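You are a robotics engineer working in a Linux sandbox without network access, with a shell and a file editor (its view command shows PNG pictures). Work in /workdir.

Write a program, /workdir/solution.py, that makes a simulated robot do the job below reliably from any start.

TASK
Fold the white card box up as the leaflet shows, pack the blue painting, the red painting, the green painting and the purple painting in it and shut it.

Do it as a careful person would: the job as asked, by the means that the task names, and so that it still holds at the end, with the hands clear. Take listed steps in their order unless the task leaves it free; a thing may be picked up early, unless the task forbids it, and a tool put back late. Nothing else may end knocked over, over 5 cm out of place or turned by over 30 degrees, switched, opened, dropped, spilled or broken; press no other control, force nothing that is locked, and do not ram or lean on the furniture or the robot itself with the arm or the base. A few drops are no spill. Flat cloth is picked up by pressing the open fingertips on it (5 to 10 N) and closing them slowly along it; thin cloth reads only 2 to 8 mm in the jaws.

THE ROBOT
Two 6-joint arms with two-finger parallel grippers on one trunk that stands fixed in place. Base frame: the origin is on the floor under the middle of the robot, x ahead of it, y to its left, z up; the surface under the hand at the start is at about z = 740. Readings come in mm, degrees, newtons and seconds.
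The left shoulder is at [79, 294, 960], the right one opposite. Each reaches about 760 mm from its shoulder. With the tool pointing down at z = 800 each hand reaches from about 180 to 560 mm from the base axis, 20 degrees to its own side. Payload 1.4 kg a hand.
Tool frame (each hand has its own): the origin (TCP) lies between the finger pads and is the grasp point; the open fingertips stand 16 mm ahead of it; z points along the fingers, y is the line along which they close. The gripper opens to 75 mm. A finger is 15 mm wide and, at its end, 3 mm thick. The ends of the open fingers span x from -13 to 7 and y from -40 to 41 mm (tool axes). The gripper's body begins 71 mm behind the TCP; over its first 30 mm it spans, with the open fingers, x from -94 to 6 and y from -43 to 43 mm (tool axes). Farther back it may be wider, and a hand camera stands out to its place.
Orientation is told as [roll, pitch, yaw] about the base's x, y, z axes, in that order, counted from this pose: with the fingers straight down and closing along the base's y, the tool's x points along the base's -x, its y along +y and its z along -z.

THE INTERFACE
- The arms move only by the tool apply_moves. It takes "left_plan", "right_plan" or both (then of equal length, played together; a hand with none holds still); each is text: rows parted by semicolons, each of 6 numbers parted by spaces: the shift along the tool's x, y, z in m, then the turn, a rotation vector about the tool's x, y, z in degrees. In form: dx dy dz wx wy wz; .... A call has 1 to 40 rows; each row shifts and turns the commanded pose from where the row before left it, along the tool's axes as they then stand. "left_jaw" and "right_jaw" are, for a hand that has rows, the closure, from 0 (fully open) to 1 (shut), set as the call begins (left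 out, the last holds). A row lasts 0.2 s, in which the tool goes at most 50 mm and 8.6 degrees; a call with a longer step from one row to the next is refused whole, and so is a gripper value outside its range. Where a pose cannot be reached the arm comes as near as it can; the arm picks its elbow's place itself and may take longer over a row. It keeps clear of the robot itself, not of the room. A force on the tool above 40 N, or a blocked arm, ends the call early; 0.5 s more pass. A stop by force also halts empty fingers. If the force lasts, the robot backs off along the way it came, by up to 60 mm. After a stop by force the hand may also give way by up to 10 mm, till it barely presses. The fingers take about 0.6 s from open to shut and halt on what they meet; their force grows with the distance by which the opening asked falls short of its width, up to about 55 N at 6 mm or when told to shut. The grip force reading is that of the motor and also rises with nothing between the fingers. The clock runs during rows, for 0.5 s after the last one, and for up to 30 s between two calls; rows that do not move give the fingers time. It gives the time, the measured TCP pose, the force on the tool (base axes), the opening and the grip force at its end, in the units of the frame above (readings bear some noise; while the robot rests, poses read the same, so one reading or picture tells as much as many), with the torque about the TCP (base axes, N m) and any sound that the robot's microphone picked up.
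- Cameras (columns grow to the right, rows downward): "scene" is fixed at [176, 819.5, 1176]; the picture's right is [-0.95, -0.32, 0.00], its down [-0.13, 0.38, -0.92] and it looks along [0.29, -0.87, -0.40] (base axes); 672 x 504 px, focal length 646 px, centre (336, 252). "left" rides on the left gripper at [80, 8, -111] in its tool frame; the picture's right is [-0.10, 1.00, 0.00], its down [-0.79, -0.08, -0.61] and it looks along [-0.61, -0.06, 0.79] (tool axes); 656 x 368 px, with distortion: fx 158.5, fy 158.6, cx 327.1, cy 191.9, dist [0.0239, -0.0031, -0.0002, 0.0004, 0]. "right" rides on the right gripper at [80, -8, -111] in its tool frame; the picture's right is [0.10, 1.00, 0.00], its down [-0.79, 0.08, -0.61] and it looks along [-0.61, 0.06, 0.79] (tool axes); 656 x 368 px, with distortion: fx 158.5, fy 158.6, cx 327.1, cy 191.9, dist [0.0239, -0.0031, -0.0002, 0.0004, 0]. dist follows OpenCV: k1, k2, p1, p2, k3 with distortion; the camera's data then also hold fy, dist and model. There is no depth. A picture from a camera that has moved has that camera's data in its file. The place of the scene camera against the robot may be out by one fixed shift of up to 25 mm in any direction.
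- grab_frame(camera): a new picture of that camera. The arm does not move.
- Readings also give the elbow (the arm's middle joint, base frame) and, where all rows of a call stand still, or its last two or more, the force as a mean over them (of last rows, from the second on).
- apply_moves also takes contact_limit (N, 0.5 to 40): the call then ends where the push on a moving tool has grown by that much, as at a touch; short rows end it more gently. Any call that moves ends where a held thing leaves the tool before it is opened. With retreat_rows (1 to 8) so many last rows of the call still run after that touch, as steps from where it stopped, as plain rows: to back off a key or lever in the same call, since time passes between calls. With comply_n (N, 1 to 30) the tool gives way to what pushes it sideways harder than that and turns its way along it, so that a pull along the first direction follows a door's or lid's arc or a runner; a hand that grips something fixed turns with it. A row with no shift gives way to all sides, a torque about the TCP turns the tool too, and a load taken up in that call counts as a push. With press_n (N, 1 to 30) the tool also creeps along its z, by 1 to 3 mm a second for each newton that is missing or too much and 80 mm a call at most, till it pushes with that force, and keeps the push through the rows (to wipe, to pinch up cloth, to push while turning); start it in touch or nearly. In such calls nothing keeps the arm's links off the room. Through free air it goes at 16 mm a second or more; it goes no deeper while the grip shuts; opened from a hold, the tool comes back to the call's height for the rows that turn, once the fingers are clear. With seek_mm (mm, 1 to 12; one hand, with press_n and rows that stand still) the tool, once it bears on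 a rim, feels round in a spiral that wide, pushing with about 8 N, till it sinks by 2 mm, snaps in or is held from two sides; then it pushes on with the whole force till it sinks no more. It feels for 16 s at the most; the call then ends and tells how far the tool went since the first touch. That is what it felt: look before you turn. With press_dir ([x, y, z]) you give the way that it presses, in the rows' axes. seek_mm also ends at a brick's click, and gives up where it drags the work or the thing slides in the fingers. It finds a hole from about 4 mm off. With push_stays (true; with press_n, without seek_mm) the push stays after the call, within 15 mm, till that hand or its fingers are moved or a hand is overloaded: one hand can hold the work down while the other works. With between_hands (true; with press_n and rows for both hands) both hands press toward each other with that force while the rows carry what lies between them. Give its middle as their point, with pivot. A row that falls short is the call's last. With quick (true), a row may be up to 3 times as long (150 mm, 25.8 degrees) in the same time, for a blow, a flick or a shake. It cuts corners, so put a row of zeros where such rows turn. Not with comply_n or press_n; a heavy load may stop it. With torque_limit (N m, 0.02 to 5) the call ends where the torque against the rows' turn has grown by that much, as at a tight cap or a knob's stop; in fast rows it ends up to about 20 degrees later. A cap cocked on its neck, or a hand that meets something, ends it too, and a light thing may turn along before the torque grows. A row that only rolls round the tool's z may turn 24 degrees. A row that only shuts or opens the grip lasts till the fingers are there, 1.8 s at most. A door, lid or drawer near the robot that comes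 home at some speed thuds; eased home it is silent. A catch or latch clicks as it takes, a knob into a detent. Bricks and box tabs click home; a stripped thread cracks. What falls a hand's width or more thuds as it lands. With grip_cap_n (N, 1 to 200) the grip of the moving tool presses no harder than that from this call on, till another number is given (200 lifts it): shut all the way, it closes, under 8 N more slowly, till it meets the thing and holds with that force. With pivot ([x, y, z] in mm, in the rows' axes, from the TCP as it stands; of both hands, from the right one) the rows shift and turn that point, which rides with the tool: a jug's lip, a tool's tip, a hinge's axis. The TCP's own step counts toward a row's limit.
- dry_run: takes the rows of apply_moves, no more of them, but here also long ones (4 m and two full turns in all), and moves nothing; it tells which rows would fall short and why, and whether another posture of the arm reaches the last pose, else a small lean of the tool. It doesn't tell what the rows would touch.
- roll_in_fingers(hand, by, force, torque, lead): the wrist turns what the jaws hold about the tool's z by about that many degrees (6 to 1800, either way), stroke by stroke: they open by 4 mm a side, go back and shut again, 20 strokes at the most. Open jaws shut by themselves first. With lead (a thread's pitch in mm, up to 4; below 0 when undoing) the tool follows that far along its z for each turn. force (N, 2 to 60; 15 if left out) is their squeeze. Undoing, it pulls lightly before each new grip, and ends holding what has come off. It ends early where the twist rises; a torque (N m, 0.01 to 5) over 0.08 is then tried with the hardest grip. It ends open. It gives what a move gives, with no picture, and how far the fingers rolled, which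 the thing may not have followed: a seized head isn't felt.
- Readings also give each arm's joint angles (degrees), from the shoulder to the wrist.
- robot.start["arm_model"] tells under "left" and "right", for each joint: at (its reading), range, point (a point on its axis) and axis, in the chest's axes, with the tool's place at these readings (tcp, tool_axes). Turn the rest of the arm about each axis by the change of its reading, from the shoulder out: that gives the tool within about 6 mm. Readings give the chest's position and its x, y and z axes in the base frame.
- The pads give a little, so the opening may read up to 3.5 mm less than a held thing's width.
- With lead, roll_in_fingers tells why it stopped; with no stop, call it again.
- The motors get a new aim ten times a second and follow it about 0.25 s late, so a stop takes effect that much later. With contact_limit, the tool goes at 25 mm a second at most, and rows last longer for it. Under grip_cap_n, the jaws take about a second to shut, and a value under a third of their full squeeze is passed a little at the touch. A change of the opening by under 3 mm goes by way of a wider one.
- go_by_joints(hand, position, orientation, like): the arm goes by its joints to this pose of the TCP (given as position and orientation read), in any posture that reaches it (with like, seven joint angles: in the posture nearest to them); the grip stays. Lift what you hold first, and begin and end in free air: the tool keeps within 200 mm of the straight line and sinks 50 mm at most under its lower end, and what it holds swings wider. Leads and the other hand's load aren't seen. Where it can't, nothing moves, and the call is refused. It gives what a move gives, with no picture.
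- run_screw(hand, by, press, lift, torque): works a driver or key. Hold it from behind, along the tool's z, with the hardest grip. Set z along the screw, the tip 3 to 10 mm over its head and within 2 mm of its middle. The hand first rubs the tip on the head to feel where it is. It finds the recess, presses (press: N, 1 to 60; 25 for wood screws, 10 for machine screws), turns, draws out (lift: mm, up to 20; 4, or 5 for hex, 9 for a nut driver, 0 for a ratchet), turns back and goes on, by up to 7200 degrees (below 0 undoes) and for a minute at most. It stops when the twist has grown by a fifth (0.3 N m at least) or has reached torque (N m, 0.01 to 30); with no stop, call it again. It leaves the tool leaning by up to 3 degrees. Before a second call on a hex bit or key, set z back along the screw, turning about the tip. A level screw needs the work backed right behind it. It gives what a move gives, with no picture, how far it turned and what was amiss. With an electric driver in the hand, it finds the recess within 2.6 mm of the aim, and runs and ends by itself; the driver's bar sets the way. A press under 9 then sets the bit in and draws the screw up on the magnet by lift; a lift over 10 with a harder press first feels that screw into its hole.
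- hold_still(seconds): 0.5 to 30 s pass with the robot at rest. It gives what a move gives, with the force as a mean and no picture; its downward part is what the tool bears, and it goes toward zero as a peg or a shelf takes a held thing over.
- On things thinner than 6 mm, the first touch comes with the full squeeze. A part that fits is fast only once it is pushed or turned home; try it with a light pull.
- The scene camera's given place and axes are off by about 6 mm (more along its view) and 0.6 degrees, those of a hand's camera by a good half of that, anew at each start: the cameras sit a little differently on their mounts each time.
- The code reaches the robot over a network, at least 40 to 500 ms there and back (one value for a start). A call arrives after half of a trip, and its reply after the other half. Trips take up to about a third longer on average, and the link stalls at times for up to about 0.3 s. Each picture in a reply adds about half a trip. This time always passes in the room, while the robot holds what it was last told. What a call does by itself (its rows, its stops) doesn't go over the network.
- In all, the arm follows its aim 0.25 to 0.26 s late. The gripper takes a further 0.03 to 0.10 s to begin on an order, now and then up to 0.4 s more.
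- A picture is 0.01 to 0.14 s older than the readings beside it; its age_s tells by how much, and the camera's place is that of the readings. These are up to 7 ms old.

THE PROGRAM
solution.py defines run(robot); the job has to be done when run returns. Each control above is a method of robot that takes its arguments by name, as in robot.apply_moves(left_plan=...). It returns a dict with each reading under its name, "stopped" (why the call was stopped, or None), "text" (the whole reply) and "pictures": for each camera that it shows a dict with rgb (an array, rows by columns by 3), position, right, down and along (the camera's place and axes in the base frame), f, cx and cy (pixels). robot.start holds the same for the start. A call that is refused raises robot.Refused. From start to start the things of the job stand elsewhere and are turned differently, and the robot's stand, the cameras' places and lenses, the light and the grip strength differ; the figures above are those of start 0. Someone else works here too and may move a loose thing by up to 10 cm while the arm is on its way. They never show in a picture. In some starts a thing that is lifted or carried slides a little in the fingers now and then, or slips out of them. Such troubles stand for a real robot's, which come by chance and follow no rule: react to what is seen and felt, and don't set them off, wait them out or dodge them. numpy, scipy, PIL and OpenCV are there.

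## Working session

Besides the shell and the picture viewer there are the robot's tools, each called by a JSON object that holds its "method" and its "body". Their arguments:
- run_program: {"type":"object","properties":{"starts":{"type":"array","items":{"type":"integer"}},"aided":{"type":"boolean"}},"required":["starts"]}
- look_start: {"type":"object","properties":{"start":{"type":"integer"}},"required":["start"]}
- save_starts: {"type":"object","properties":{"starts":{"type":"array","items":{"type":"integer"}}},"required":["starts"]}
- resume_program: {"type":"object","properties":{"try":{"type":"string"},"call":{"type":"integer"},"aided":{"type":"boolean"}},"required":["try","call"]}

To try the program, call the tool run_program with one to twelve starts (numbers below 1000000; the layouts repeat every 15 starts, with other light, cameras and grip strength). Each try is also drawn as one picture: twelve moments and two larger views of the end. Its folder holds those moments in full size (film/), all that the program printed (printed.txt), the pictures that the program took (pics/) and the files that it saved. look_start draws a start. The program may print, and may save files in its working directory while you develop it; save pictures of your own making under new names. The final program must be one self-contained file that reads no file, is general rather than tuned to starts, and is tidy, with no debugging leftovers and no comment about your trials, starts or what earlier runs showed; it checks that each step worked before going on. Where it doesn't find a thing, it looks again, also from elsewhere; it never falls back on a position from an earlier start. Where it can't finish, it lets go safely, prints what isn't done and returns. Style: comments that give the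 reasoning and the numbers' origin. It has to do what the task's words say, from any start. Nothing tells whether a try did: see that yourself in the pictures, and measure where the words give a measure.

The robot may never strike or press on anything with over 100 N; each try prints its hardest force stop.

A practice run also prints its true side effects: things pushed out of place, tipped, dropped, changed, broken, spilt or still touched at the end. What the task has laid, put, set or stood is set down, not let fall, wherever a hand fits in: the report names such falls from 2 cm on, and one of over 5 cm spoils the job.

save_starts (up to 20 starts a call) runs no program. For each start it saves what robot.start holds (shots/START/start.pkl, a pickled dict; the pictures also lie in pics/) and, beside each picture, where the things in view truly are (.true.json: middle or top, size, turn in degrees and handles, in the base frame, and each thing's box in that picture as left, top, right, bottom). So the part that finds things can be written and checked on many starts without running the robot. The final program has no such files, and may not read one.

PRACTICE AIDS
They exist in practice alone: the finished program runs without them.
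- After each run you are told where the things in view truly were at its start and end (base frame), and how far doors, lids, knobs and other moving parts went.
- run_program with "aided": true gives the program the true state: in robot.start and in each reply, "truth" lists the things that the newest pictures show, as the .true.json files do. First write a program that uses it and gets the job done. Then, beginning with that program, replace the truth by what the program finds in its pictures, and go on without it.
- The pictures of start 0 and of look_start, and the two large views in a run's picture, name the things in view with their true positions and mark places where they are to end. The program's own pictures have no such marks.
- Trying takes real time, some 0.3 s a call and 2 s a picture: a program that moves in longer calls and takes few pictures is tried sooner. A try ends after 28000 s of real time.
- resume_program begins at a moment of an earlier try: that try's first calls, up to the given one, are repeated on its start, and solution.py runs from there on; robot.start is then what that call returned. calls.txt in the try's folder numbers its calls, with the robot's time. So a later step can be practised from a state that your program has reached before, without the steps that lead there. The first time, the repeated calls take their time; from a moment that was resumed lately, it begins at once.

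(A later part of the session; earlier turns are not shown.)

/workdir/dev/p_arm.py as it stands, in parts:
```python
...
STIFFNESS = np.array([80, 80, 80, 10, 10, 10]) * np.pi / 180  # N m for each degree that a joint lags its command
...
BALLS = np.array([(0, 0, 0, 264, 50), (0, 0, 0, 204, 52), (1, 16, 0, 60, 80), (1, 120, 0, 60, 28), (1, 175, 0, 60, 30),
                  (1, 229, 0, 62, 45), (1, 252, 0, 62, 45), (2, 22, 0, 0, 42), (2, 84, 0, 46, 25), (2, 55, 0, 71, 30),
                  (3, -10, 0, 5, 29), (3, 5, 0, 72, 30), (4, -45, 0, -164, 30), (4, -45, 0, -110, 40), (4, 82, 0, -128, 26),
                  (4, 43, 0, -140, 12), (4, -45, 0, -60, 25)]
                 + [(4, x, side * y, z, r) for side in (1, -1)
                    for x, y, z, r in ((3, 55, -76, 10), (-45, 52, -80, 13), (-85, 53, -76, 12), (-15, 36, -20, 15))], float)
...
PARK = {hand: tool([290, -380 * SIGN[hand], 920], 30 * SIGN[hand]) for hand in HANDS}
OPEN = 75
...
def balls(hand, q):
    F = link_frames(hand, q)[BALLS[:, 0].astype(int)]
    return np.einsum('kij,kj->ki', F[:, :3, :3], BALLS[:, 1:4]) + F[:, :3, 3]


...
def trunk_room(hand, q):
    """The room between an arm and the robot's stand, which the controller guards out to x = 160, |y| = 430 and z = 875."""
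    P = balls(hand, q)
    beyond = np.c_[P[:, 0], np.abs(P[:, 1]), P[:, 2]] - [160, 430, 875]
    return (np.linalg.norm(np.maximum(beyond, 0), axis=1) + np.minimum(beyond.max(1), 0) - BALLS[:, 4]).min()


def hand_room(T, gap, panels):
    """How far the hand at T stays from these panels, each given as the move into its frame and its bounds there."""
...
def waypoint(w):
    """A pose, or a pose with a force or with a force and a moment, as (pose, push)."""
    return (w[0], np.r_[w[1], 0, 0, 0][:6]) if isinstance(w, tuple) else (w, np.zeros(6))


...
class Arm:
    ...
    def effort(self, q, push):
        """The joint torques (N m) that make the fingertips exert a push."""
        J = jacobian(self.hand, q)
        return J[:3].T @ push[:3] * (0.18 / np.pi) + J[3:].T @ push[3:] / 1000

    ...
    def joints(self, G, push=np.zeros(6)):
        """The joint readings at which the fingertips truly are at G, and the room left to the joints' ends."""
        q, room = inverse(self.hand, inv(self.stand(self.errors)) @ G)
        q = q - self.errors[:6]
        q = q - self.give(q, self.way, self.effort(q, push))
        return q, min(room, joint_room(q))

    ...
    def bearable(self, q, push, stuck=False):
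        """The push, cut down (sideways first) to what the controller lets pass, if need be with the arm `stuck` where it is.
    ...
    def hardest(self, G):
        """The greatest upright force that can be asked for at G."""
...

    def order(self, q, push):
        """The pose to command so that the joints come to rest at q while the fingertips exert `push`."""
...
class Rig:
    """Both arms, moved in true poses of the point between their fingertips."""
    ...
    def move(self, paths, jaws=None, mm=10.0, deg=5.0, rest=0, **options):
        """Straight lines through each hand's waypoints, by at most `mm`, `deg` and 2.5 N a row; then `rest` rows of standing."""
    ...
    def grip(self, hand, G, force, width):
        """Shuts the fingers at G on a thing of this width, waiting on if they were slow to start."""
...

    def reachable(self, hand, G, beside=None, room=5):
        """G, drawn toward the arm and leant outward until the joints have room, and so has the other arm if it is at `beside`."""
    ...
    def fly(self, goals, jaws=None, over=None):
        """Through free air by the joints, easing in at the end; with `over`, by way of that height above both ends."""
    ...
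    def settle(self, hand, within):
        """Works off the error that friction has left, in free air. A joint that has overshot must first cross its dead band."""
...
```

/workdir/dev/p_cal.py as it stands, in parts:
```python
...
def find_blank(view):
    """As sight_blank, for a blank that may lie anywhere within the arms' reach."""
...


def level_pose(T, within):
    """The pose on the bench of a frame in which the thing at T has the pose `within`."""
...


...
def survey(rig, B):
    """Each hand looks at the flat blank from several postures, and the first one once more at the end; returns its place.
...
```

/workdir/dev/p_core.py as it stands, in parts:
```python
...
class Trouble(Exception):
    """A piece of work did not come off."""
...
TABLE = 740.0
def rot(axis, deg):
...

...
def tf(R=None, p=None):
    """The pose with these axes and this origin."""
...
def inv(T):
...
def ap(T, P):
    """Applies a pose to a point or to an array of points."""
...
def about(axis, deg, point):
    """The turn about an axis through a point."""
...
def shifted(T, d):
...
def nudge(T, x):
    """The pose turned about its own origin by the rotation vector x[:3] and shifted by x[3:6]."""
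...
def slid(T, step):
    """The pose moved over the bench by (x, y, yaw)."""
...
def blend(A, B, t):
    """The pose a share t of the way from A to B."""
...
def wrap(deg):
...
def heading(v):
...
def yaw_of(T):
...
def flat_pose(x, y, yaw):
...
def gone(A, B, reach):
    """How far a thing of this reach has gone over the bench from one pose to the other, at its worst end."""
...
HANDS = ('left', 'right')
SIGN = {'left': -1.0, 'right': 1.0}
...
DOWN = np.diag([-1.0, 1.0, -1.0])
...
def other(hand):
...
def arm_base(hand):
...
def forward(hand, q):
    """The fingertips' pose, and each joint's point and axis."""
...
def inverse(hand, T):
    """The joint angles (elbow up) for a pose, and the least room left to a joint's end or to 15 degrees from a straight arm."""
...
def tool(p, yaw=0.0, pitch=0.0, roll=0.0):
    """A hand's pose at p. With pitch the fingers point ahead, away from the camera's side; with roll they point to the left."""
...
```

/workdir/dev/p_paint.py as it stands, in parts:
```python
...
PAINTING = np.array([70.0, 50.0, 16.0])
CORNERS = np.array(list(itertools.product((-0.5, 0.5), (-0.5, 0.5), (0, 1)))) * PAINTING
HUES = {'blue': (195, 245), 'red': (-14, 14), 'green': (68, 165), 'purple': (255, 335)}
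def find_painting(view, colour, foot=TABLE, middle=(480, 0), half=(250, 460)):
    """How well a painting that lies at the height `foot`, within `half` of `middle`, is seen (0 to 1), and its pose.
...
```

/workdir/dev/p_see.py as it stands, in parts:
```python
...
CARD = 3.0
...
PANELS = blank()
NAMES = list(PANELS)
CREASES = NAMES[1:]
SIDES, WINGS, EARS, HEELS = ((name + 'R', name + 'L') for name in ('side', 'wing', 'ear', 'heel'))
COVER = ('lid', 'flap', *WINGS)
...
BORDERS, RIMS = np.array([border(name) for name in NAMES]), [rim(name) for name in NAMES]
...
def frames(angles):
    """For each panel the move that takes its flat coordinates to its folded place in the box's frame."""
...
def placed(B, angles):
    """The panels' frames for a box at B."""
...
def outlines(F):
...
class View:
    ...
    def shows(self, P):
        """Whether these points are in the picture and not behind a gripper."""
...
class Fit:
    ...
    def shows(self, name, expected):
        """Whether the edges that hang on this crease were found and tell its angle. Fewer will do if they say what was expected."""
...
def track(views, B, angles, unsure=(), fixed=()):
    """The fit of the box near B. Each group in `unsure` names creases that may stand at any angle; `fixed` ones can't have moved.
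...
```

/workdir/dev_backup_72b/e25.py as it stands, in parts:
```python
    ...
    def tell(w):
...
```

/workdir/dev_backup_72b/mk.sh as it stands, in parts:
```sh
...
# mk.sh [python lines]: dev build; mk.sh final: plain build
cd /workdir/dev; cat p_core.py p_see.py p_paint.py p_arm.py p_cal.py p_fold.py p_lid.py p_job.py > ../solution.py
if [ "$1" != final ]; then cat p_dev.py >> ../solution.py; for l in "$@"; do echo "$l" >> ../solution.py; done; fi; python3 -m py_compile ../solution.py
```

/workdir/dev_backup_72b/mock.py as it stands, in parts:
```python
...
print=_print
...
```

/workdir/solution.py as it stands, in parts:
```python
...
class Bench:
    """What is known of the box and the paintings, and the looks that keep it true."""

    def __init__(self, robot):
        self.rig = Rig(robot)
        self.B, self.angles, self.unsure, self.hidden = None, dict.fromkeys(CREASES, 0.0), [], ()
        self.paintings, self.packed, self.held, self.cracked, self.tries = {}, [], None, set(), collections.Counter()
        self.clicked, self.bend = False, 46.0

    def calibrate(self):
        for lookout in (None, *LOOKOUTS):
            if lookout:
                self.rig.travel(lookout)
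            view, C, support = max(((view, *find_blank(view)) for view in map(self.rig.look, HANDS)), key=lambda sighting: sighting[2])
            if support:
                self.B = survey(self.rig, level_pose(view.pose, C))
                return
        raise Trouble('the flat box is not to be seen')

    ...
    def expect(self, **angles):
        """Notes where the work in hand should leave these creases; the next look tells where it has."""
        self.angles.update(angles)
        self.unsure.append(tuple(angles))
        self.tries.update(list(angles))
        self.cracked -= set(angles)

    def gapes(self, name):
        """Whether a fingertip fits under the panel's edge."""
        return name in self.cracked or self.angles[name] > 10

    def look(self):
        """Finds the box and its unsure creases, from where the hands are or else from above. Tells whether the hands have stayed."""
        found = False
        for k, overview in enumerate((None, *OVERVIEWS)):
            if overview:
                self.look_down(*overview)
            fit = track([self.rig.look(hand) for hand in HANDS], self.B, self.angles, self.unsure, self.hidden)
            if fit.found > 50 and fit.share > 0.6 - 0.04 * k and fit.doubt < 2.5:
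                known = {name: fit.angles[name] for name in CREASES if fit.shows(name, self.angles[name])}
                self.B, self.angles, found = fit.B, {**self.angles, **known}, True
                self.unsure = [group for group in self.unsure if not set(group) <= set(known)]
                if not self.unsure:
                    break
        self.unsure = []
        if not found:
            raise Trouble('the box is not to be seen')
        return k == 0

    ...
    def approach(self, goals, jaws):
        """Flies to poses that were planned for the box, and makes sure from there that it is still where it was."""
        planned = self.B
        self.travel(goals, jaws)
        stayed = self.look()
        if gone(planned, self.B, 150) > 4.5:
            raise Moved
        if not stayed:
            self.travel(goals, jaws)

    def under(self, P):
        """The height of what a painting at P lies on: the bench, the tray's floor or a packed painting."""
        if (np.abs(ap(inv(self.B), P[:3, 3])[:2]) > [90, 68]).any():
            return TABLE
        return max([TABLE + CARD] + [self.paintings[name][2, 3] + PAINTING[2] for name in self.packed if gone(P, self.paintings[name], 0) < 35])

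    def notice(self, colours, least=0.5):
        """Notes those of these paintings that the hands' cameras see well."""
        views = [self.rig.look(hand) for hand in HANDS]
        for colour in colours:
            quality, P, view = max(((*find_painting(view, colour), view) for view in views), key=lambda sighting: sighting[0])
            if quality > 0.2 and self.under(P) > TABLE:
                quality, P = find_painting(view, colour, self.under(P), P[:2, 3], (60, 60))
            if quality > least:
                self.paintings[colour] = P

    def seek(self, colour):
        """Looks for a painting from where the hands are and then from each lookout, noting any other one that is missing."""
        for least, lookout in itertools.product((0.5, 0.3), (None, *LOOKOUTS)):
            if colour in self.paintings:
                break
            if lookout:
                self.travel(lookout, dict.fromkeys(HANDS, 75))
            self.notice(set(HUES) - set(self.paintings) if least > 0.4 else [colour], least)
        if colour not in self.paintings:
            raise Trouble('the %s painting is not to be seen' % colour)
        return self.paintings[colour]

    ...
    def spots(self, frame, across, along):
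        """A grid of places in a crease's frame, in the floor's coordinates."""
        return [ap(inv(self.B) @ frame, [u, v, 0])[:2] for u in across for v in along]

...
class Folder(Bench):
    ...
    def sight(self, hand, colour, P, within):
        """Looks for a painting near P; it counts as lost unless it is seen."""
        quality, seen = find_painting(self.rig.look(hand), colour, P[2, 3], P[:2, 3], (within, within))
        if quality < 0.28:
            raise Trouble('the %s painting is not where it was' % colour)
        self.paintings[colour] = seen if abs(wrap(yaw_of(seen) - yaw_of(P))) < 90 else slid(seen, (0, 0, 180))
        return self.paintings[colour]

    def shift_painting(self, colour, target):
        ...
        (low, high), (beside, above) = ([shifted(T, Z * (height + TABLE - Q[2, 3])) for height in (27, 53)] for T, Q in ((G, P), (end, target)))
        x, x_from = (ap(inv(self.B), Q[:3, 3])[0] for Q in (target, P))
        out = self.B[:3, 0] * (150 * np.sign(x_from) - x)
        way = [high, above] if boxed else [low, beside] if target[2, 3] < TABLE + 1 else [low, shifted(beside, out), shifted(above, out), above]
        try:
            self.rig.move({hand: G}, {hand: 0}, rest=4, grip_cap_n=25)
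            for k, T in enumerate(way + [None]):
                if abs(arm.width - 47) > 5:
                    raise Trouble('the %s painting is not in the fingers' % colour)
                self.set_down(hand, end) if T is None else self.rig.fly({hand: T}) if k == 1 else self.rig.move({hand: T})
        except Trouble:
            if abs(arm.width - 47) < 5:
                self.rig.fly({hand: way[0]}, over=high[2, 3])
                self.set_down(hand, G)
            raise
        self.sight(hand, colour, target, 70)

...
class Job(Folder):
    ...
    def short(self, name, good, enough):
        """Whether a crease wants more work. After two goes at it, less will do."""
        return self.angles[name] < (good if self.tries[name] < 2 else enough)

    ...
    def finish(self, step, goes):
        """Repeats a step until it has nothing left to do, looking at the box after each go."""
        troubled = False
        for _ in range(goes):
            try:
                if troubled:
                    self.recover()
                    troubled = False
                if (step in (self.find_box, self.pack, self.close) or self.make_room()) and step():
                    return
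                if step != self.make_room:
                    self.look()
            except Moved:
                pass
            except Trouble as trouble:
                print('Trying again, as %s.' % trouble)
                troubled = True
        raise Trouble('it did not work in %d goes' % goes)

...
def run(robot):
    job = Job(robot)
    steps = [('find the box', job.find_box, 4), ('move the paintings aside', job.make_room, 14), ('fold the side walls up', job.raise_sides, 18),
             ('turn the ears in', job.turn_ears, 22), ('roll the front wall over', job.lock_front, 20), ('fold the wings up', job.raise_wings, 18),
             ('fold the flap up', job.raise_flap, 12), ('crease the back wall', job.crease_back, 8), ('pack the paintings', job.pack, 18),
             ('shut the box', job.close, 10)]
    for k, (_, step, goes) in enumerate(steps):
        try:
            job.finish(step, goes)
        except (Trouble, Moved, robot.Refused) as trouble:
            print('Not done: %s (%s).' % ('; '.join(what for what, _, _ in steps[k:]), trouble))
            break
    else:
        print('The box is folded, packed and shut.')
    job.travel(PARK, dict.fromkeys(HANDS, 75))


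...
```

```bash
cd /workdir/dev; cat p_dev.py mock.py
```

```text
import pickle, os, re, time, glob, traceback
np.set_printoptions(precision=1, suppress=True, linewidth=250)
LOG = open('log.txt', 'w')
DEV = {'truth': {}, 'calls': 0, 'tag': '', 'job': None, 'fresh': [], 'last': {}, 't': 0}
def say(*a):
    print(re.sub(r'\[ +', '[', re.sub(r' +', ' ', ' '.join(str(round(x, 2) if isinstance(x, float) else x) for x in a))), file=LOG, flush=True)
_print = print
def print(*a, **k):
    if 'file' in k: return _print(*a, **k)
    say('!!', *a); _print(*a)
class Spy:
    def __init__(s, robot):
        s.r = robot; s.start = robot.start; s.Refused = robot.Refused; s.keep(robot.start)
    def keep(s, r):
        for t in r.get('truth', []) or []: DEV['truth'][t['name'].replace('white card box ', '')] = t
        DEV['fresh'] = [t['name'].replace('white card box ', '') for t in r.get('truth', []) or []]
        if 'left_position' in r: DEV['last'] = r; DEV['t'] = r['time_s']
    def __getattr__(s, k):
        def f(**kw):
            r = getattr(s.r, k)(**kw); DEV['calls'] += 1; s.keep(r)
            if k == 'grab_frame': DEV['pic'] = r['pictures'][kw['camera']]
            return r
        return f
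TRUE_NAME = {'front wall': 'front', 'wall top': 'top', 'inner wall': 'inner', 'back wall': 'back', 'lid': 'lid', 'lid flap': 'flap'}
for _s, _t in (('left', 'L'), ('right', 'R')):
    TRUE_NAME.update({_s + ' side': 'side' + _t, _s + ' front ear': 'ear' + _t, _s + ' back ear': 'heel' + _t, _s + ' lid wing': 'wing' + _t})
def true_angles():
    return {TRUE_NAME[k]: t['now'] for k, t in DEV['truth'].items() if 'now' in t and k in TRUE_NAME}
def true_box():
    b = DEV['truth']['white card box']; return tf(rot(Z, b['yaw']), [*b['centre'][:2], TABLE])
def truth_line():
    if 'white card box' not in DEV['truth']: return ''
    seen, out = DEV.setdefault('shown', {}), []
    for k, v in true_angles().items():
        if abs(seen.get(k, 0) - v) >= 0.9: seen[k] = v; out.append('%s=%.0f' % (k, v))
    for k, b in DEV['truth'].items():
        if k == 'white card box' or 'painting' in k:
            v = np.r_[b['centre'], b['yaw'], b['tilt']]
            if np.abs(v - seen.get(k, 0)).max() > (1.9 if k[0] == 'w' else 4): seen[k] = v; out.append('%s(%.0f %.0f %.0f y%.0f t%.0f)' % (k.split()[-1 if k[0] == 'w' else 0], *v))
    return ' '.join(out)
def wrap_method(cls, name):
    def deco(f):
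        old = getattr(cls, name); setattr(cls, name, lambda self, *a, **k: f(old, self, *a, **k))
    return deco
r0 = lambda v: np.round(v).astype(int)
def clearance(rig, qs):
    cmd = {h: q + rig[h].effort(q, p) / STIFFNESS for h, (q, p) in qs.items()}; qs = {h: v[0] for h, v in qs.items()}
    cam = min(ap(forward(h, qs[h])[0], [(105, 0, -108), (-94, 43, -71), (-94, -43, -71)])[:, 2].min() for h in HANDS) - TABLE
    return min(apart(qs), apart(cmd)), cam, min(trunk_room(h, Q[h]) for h in HANDS for Q in (qs, cmd)), min((np.minimum(Q[h] - LIMITS[:, 0], LIMITS[:, 1] - Q[h])).min() for h in HANDS for Q in (qs, cmd)), min(Q[h][2] - 28.8 for h in HANDS for Q in (qs, cmd))
@wrap_method(Rig, 'play')
def _(old, rig, plans, jaws=None, **o):
    job = DEV['job']
    if DEV.get('mock'):
        n = max(len(p) for p in plans.values())
        g = np.min([clearance(rig, {h: plans[h][min(i, len(plans[h]) - 1)] if h in plans else (rig[h].aim, rig[h].push) for h in HANDS}) for i in list(range(0, n, 2)) + [n - 1]], 0)
        M = DEV.setdefault('min', {}); M[DEV['tag']] = np.minimum(g, M.get(DEV['tag'], 999))
        if g[0] < 12 or g[3] < 2 or g[2] < 10: say('   CLOSE', g, DEV['tag'], [f.name + ':%d' % f.lineno for f in traceback.extract_stack()[-6:-2]])
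    try: return old(rig, plans, jaws, **o)
    finally:
        Bi = inv(job.B if job.B is not None else np.eye(4)); R = Bi[:3, :3]
        say('#%d' % DEV['calls'], DEV['tag'], *['%s%s e%s F%s w%.0f' % (h[0], r0(ap(Bi, rig[h].pose[:3, 3])), r0(R @ (rig[h].pose[:3, 3] - rig[h].goal[:3, 3])), r0(R @ rig[h].force), rig[h].width) for h in plans if not (job.held and job.held[0] == h and len(plans) > 1)], truth_line())
        extra = [l for l in DEV['last']['text'].split('\n') if l and not l.startswith(('stops so far', 'time_s', 'left_', 'right_', 'left joints', 'right joints', 'chest'))]
        if extra: say('   TEXT #%d' % DEV['calls'], str(extra)[:260])
@wrap_method(Rig, 'look')
def _(old, rig, hand):
    view, job = old(rig, hand), DEV['job']
    if not DEV.get('mock'):
        pic = {k: v for k, v in DEV['pic'].items() if k != 'rgb'}; pic['png'] = cv2.imencode('.png', np.asarray(DEV['pic']['rgb']))[1]
        pickle.dump(dict(pic=pic, cam=hand, pose=view.pose, tint=view.tint, tag=DEV['tag'], truth=dict(DEV['truth']), ang=true_angles(), B=job.B, est=dict(job.angles), unsure=list(job.unsure), hidden=job.hidden,
                         links=rig[hand].links, tips={h: rig[h].pose for h in HANDS}, widths={h: rig[h].width for h in HANDS}), open('snap_%03d.pkl' % DEV['calls'], 'wb'))
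        line = truth_line()
        if line: say('#%d pic' % DEV['calls'], line)
    return view
_track, _solve, _find_painting = track, solve_arms, find_painting
def track(views, B, angles, unsure=(), fixed=()):
    t = time.process_time(); fit = _track(views, B, angles, unsure, fixed); T = true_angles()
    err = '' if 'white card box' not in DEV['truth'] else 'err %s %.1f' % (fit.B[:2, 3] - true_box()[:2, 3], wrap(yaw_of(fit.B) - yaw_of(true_box())))
    say('#%d LOOK %d %.2f d%.1f %.1fs move %.1f' % (DEV['calls'], fit.found, fit.share, fit.doubt, time.process_time() - t, gone(B, fit.B, 150)), err,
        *['%s%s=%.0f(%s)' % (n, '' if fit.shows(n, angles[n]) else '?', fit.angles[n], '%.0f' % T[n] if n in T else '') for n in CREASES if any(n in g for g in unsure) or (n in T and abs(T[n] - fit.angles[n]) > 6) or (not T and abs(fit.angles[n] - angles[n]) > 3)])
    return fit
def solve_arms(rig, B, sightings):
    B, misses = _solve(rig, B, sightings)
    if len(sightings) > 12: say('CAL', len(sightings), misses, B[:2, 3], yaw_of(B))
    return B, misses
def find_painting(view, colour, *a):
    q, P = _find_painting(view, colour, *a); t = DEV['truth'].get(colour + ' painting')
    if q > 0.3 or a: say('#%d PAINT %s %.2f' % (DEV['calls'], colour, q), '' if P is None else '%s %.0f' % (r0(P[:3, 3]), yaw_of(P)), '' if t is None or P is None else 'err %s %.0f' % (P[:2, 3] - t['centre'][:2], wrap(2 * (yaw_of(P) - t['yaw'])) / 2))
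    return q, P
@wrap_method(Folder, 'stance')
def _(old, job, hand, poses, busy, force, coming):
    T = old(job, hand, poses, busy, force, coming); L = inv(job.B) @ T
    say('   hold', hand, r0(L[:3, 3]), 'axis', np.round(10 * L[:3, 2]), 'x', np.round(10 * L[:3, 0]), 'walls %.0f hardest %.0f room %.0f' % (hand_room(T, 0, job.standing(coming)), job.rig[hand].hardest(T), job.rig[hand].room(T)))
    return T
def save_state():
    os.makedirs('st', exist_ok=True); job = DEV['job']
    pickle.dump(dict(arms={h: job.rig[h].__dict__ for h in HANDS}, truth=DEV['truth'], step=DEV.get('step'), job={k: v for k, v in job.__dict__.items() if k != 'rig'}), open('st/%d.pkl' % DEV['calls'], 'wb'))
for _n in 'calibrate crack fold tuck carry drag heave crease_roll roll_front reseat_front raise_back shut shift_painting recover'.split():
    @wrap_method(Job, _n)
    def _(old, job, *a, _n=_n, **k):
        if _n != 'recover' and not DEV.get('depth'): save_state()
        DEV['tag'] = _n + (':' + a[0] if a and isinstance(a[0], str) else '') + (':%d,%d,%d' % (*a[0][:2, 3], yaw_of(a[0])) if _n in ('carry', 'drag') else '')
        say('== #%d t%.0f cpu%.0f' % (DEV['calls'], DEV['t'], time.process_time()), DEV['tag']); DEV['tag'] = DEV['tag'][:12] if not DEV.get('mock') else DEV['tag']; DEV['depth'] = DEV.get('depth', 0) + 1
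        seen = DEV.setdefault('seen', collections.Counter()); seen[DEV.get('step'), DEV['tag']] += 1; DEV['count'] = DEV.get('count', 0) + 1
        if not DEV.get('mock') and DEV['depth'] == 1 and (seen[DEV.get('step'), DEV['tag']] > DEV.get('most', 4) + 4 * (_n in ('recover', 'shift_painting')) or DEV['count'] > DEV.get('skills', 999)): say('HALT'); raise Halt
        try: return old(job, *a, **k)
        except Moved: say('   MOVED'); raise
        finally: DEV['depth'] -= 1
@wrap_method(Job, '__init__')
def _(old, job, robot):
    DEV['job'] = job
    if not DEV.get('resume'): return old(job, robot)
    q = {h: inverse(h, read_pose(robot.start, h))[0] for h in HANDS}
    states = [(f, pickle.load(open(f, 'rb'))) for r in DEV['resume'] for f in glob.glob('/workdir/runs/%03d_*/st/*.pkl' % r)]
    f, d = min(states, key=lambda s: sum(np.abs(s[1]['arms'][h]['q'] - q[h]).sum() for h in HANDS))
    say('RESUME', f, sum(np.abs(d['arms'][h]['q'] - q[h]).sum() for h in HANDS))
    Rig.__init__ = lambda *a: None; old(job, robot)
    rig = job.rig = Rig.__new__(Rig); rig.robot = robot; rig.heard = ''; rig.arms = {}
    for h in HANDS: rig.arms[h] = Arm.__new__(Arm); rig.arms[h].__dict__.update(d['arms'][h])
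    job.__dict__.update(d['job']); DEV['truth'] = {**d['truth'], **DEV['truth']}; DEV['calls'] = int(os.path.basename(f)[:-4]); DEV['skip'] = d['step']
class Halt(Exception): pass
START = int(re.findall(r'\d+', os.getcwd())[-1])
for _n in ('pinch_front', 'seat_front'):
    @wrap_method(Job, _n)
    def _(old, job, *a, _n=_n):
        if START in DEV.get(_n, ()): DEV[_n] = (); raise Trouble('INJECTED')
        return old(job, *a)
@wrap_method(Job, 'finish')
def _(old, job, step, goes):
    if DEV.get('skip') not in (None, step.__name__): return
    DEV['skip'], DEV['step'] = None, step.__name__
    old(job, step, goes); say('== DONE', step.__name__, '#%d' % DEV['calls'])
    if DEV.get('until') == step.__name__: raise Halt
_run = run
def run(robot):
    try: _run(Spy(robot))
    except Halt: pass
    except Exception: say(traceback.format_exc()); raise
    say('END t%.0f cpu%.0f' % (DEV['t'], time.process_time()), {k: round(v) for k, v in true_angles().items()})
# offline: runs solution.py against a robot that lands exactly on its aim, with perfect eyes; prints the least clearances
import os,sys,pickle,glob,json,time,numpy as np
st=int(sys.argv[1]); os.makedirs('/tmp/mock%d'%st,exist_ok=True); os.chdir('/tmp/mock%d'%st)
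G={'__name__':'sol'}; exec(compile(open('/workdir/solution.py').read(),'solution.py','exec'),G); globals().update({k:v for k,v in G.items() if k not in ('__name__',)})
T={t['name']:t for f in glob.glob('/workdir/shots/%d/pics/*.true.json'%st) for t in json.load(open(f))['things']}
off=[float(v) for v in sys.argv[3:6]] or [0,0,0]
tp=lambda n: slid(flat_pose(*T[n]['centre'][:2],T[n]['yaw']),off if n[0]=='w' else [0,0,0])
class M:
    Refused=RuntimeError
    start=pickle.load(open('/workdir/shots/%d/start.pkl'%st,'rb')); w={'left':75,'right':75}; t=0
    def rep(s):
        rig=DEV['job'].rig; r={'time_s':s.t,'text':'time_s click','stopped':None,'pictures':s.start['pictures']}
        for h in HANDS:
            P=forward(h,rig[h].aim)[0]
            r[h+'_position']=P[:3,3]-TIP*P[:3,2]; r[h+'_orientation']=Ro.from_matrix(P[:3,:3]@DOWN).as_euler('xyz',degrees=True)
            r[h+'_wrist_force']=-rig[h].push[:3]; r[h+'_torque']=[0,0,0]; r[h+'_gripper_width']=max(s.w[h],46*DEV['tag'].startswith('shift'),10*DEV['tag'].startswith('roll'))
        return r
    def apply_moves(s,**k):
        s.t+=0.5+0.2*max(len(k.get(h+'_plan','').split(';')) for h in HANDS)
        for h in s.w:
            if h+'_jaw' in k: s.w[h]=75*(1-k[h+'_jaw'])
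        return s.rep()
    def grab_frame(s,camera): return s.rep()
    def go_by_joints(s,**k): return s.rep()
DEV['mock']=True
def look(job): job.unsure=[]; return True
Bench.look=look
def fake_survey(rig,B):
    for hand, postures in (('left', SURVEY), ('right', SURVEY), ('left', SURVEY[:1])):
        s, middle = SIGN[hand], ap(B, [0, 10, 0]); R = rot(Z, np.degrees(np.arctan2(*(middle - arm_base(hand))[1::-1])))
        rig.fly({other(hand): PARK[other(hand)]})
        for ahead, aside, height, turn, pitch, roll in postures: rig.fly({hand: rig.reachable(hand, tf(R, middle) @ tool([ahead, s * aside, height], s * turn, pitch, s * roll), PARK[other(hand)])})
def cal(job):
    DEV['tag']='cal'; job.B=tp('white card box'); fake_survey(job.rig,job.B); job.paintings={c:tp(c+' painting') for c in HUES}
Job.calibrate=cal
def sight(job,hand,colour,P,within): job.paintings[colour]=P; return P
Folder.sight=sight
if len(sys.argv)>2 and sys.argv[2]!='-': DEV['until']=sys.argv[2]
t=time.time(); G['run'](M())
bad=[(k,v) for k,v in DEV.get('min',{}).items() if os.environ.get('ALL') or v[0]<12 or v[1]<12 or v[2]<10 or v[3]<2 or v[4]<0]
print=_print
print('start',st,'sim %.0f cpu %.0f'%(DEV['t'],time.time()-t),'; '.join('%s h%.0f t%.0f tr%.0f j%.0f r%.0f'%(k,*v) for k,v in bad))
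```

```bash
cd /workdir/dev; cat > p_bench.py <<'EOF'


# ------------------------------------------------------------------------------------------------------------- what is where

# Places (x, y, turn, pitch) from which the two hands between them see all of the bench that they reach.
LOOKOUTS = [{hand: tool([x, -y * SIGN[hand], TABLE + 150], turn * SIGN[hand], pitch) for hand in HANDS} for x, y, turn, pitch
            in ((350, 270, 0, 0), (540, 250, 0, 15), (430, 110, 20, 5), (480, 370, -15, 10), (300, 200, 0, -15))]
# Three different views of the box from above (ahead of it, aside, turn).
OVERVIEWS = [(-10, 90, 35), (60, 110, 80), (-70, 130, 10)]
BOTH_OPEN = dict.fromkeys(HANDS, OPEN)


class Bench:
    """What is known of the box and the paintings, and the looks that keep it true.

    `B` is the box's pose and `angles` are its creases. `unsure` lists groups of creases that were worked since they were last
    seen; `hidden` ones are locked in the front wall, and `cracked` ones are bent by too little for the pictures to tell.
    `held` is the hand that holds the card down, with its pose and push. `tries` counts the goes at each piece of work.
    `clicked` tells whether the front wall's tabs were heard, and `bend` how far its inner part is bent at rest, as felt.
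    """

    def __init__(self, robot):
        self.rig, self.held, self.tries = Rig(robot), None, collections.Counter()
        self.B, self.angles, self.unsure, self.hidden, self.cracked = None, dict.fromkeys(CREASES, 0.0), [], (), set()
        self.clicked, self.bend = False, 46.0
        self.paintings, self.packed = {}, []

    def calibrate(self):
        """Finds the flat blank, from where the hands are or else from the lookouts, and measures the arms against it."""
        for lookout in (None, *LOOKOUTS):
            if lookout:
                self.rig.travel(lookout)
            view, C, support = max(((view, *find_blank(view)) for view in map(self.rig.look, HANDS)), key=lambda seen: seen[2])
            if support:
                self.B = survey(self.rig, level_pose(view.pose, C))
                return
        raise Trouble('the flat box is not to be seen')

    def travel(self, goals, jaws=None):
        self.rig.travel(goals, jaws, self.standing())

    def expect(self, **angles):
        """Notes where the work in hand should leave these creases; the next look tells where it has."""
        self.angles.update(angles)
        self.unsure.append(tuple(angles))
        self.tries.update(list(angles))
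        self.cracked -= set(angles)

    def gapes(self, name):
        """Whether a fingertip fits under the panel's edge."""
        return name in self.cracked or self.angles[name] > 10

    def look(self):
        """Finds the box and its unsure creases, from where the hands are or else from above. Tells whether the hands stayed."""
        found = False
        for k, overview in enumerate((None, *OVERVIEWS)):
            if overview:
                self.look_down(*overview)
            fit = track([self.rig.look(hand) for hand in HANDS], self.B, self.angles, self.unsure, self.hidden)
            # Even a true fit misses some edges, where white lies before white or in shadow.
            if fit.found > 50 and fit.share > 0.6 - 0.04 * k and fit.doubt < 2.5:
                known = {name: fit.angles[name] for name in CREASES if fit.shows(name, self.angles[name])}
                self.B, self.angles, found = fit.B, {**self.angles, **known}, True
                self.unsure = list(filter(None, (tuple(name for name in group if name not in known) for group in self.unsure)))
                if not self.unsure:
                    break
        self.unsure = []
        if not found:
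            raise Trouble('the box is not to be seen')
        return k == 0

    def look_down(self, ahead, aside, turn):
        """Brings both cameras over the floor and the unsure panels, just above the highest card."""
        if self.held:
            self.let_go()
        rims = dict(zip(NAMES, outlines(placed(self.B, self.angles))))
        middle = np.mean([rims[name].mean(0) for name in ['floor'] + [group[0] for group in self.unsure]], 0)
        height = max(TABLE + 115, max(P[:, 2].max() for P in rims.values()) + 30)
        goals = {}
        for hand in HANDS:
            G = tool([middle[0] + ahead, middle[1] - aside * SIGN[hand], height], turn * SIGN[hand], 5)
            goals[hand] = self.rig.reachable(hand, G, goals.get(other(hand)))
        self.travel(goals, BOTH_OPEN)

    def approach(self, goals, jaws):
        """Flies to poses that were planned for the box, and makes sure from there that it is still where it was."""
        planned = self.B
        self.travel(goals, jaws)
        stayed = self.look()
        # The fingertips come down 9 mm from an edge; half of that is left for the arms' own error.
        if gone(planned, self.B, 150) > 4.5:
            raise Moved
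        if not stayed:
            self.travel(goals, jaws)

    def under(self, P):
        """The height of what a painting at P lies on: the bench, the tray's floor or a packed painting."""
        if (np.abs(ap(inv(self.B), P[:3, 3])[:2]) > [90, 68]).any():
            return TABLE
        below = [Q for Q in map(self.paintings.get, self.packed) if gone(P, Q, 0) < PAINTING[0] / 2]
        return max([TABLE + CARD] + [Q[2, 3] + PAINTING[2] for Q in below])

    def notice(self, colours, least=0.5):
        """Notes those of these paintings that the hands' cameras see well."""
        views = [self.rig.look(hand) for hand in HANDS]
        for colour in colours:
            quality, P, view = max(((*find_painting(view, colour), view) for view in views), key=lambda seen: seen[0])
            if quality > 0.2 and self.under(P) > TABLE:
                quality, P = find_painting(view, colour, self.under(P), P[:2, 3], (60, 60))
            if quality > least:
                self.paintings[colour] = P

    def seek(self, colour):
        """A painting's pose. If it is missing, it is looked for from here and from each lookout, the second time less strictly."""
        for least, lookout in itertools.product((0.5, 0.3), (None, *LOOKOUTS)):
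            if colour in self.paintings:
                break
            if lookout:
                self.travel(lookout, BOTH_OPEN)
            self.notice(set(HUES) - set(self.paintings) if least > 0.4 else [colour], least)
        if colour not in self.paintings:
            raise Trouble('the %s painting is not to be seen' % colour)
        return self.paintings[colour]

    def crease(self, name, along=0.0):
        """The frame under a crease, `along` from its middle: x points out over the panel as if it lay flat, and z up."""
        parent, point, axis = PANELS[name][:3]
        flat = tf(np.array([np.cross(Z, axis), -axis, Z]).T, np.array([*point, 0]) + np.abs(axis) * along)
        return self.B @ frames(self.angles)[parent] @ flat

    def spots(self, frame, across, along):
        """A grid of places in a crease's frame, in the floor's coordinates."""
        return [ap(inv(self.B) @ frame, [u, v, 0])[:2] for u in across for v in along]

    def standing(self, coming=(), names=NAMES):
        """Those of these panels that stand up, now or at one of the `coming` sets of angles, in the form that hand_room takes."""
        out = {}
        for change in ({}, *coming):
            for name, F in frames({**self.angles, **change}).items():
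                points = RIMS[NAMES.index(name)]
                if name in names and ap(F, points)[:, 2].max() > 16:
                    out[name, F.tobytes()] = (inv(self.B @ F), points.min(0), points.max(0))
        return list(out.values())

    def let_go(self):
        """Lifts the hand that holds the card down: the load first, so that the tip doesn't drag the box."""
        holder, T, push = self.held
        self.held = None
        self.rig.move({holder: [(T, 0.1 * push), shifted(T, 8 * Z), shifted(T, 20 * Z)]}, mm=5)
        self.rig.move({holder: shifted(T, 70 * Z)}, mm=15)

    def back_off(self):
        """Takes the load off the hands, opens what they may grip and draws them out, along their fingers if they can."""
        self.held = None
        poses = {hand: self.rig[hand].pose for hand in HANDS}
        with contextlib.suppress(Trouble):
            self.rig.move(poses, {hand: min(OPEN, self.rig[hand].width + 14) for hand in HANDS}, rest=1, grip_cap_n=200)
        poses = {hand: self.rig.reachable(hand, shifted(T, 12 * Z), room=0) for hand, T in poses.items()}
        with contextlib.suppress(Trouble):
            self.rig.move(poses, mm=6)
        for hand, T in poses.items():
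            rise = np.clip(TABLE + 120 - T[2, 3], 0, 70)
            ways = [self.rig.reachable(hand, shifted(T, rise * way)) for way in (-T[:3, 2], Z, Z + 0.5 * X)]
            with contextlib.suppress(Trouble):
                self.rig.move({hand: max(ways, key=lambda G: min(self.rig[hand].room(G), 2))})


class Packer(Bench):
    """The handling of the paintings, which are gripped across their width."""

    def grasp(self, P, target):
        """The hand, and its poses for taking a painting from P and leaving it at the target; it leans only if it has to."""
        hand, lid = 'left' if P[1, 3] + target[1, 3] > 0 else 'right', self.standing(names=COVER)

        def best_way_round(T, pitch, roll):
            # The lowest corner of a fingertip stays 3 mm above what the painting lies on.
            height = 3 + 6 * np.sin(np.radians(abs(pitch))) + 25 * np.sin(np.radians(abs(roll)))
            ways = [T @ tool([0, 0, height], flip, pitch, roll) for flip in (0, 180)]
            return max(((min(self.rig[hand].room(shifted(G, h * Z)) for h in (0, 50)), G) for G in ways), key=lambda way: way[0])

        def option(pitch, roll):
            (a, G), (b, end) = (best_way_round(T, pitch, roll) for T in (P, target))
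            clear = min(hand_room(shifted(T, h * Z), 62, lid) for T in (G, end) for h in (0, 50))
            return min(a, b, 6) + 0.3 * min(clear, 18) - 0.08 * abs(pitch) - 0.5 * abs(roll), G, end
        options = (option(pitch, roll) for pitch in range(-30, 41, 5) for roll in range(-12, 13, 4))
        return (hand, *max(options, key=lambda way: way[0])[1:])

    def sight(self, hand, colour, P, within):
        """Looks for a painting near P, and notes its pose the same way round as P."""
        quality, seen = find_painting(self.rig.look(hand), colour, P[2, 3], P[:2, 3], (within, within))
        if quality < 0.28:
            raise Trouble('the %s painting is not where it was' % colour)
        self.paintings[colour] = seen if abs(wrap(yaw_of(seen) - yaw_of(P))) < 90 else slid(seen, (0, 0, 180))
        return self.paintings[colour]

    def shift_painting(self, colour, target):
        """Takes a painting to the target. It counts as lost from when the hand sets out until it is seen again."""
        P = self.seek(colour)
        del self.paintings[colour]
        hand, G, end = self.grasp(P, target)
        boxed = P[2, 3] > TABLE + 1
        self.travel({hand: shifted(G, 55 * Z), other(hand): PARK[other(hand)]}, {hand: 62 if boxed else 72})
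        seen = self.sight(hand, colour, P, 150)
        if gone(P, seen, 40) > 20:
            raise Moved
        G = seen @ inv(P) @ G
        self.rig.move({hand: shifted(G, 20 * Z)})
        self.rig.settle(hand, 1.5)
        self.rig.move({hand: G}, mm=6)
        del self.paintings[colour]

        # As it may slip, it flies just high enough to pass the other paintings, and rises only to cross the tray's 45 mm wall.
        low, high = (shifted(G, Z * (TABLE + height - P[2, 3])) for height in (27, 53))
        beside, above = (shifted(end, Z * (TABLE + height - target[2, 3])) for height in (27, 53))
        if boxed:
            way = [high, above]
        elif target[2, 3] < TABLE + 1:
            way = [low, beside]
        else:
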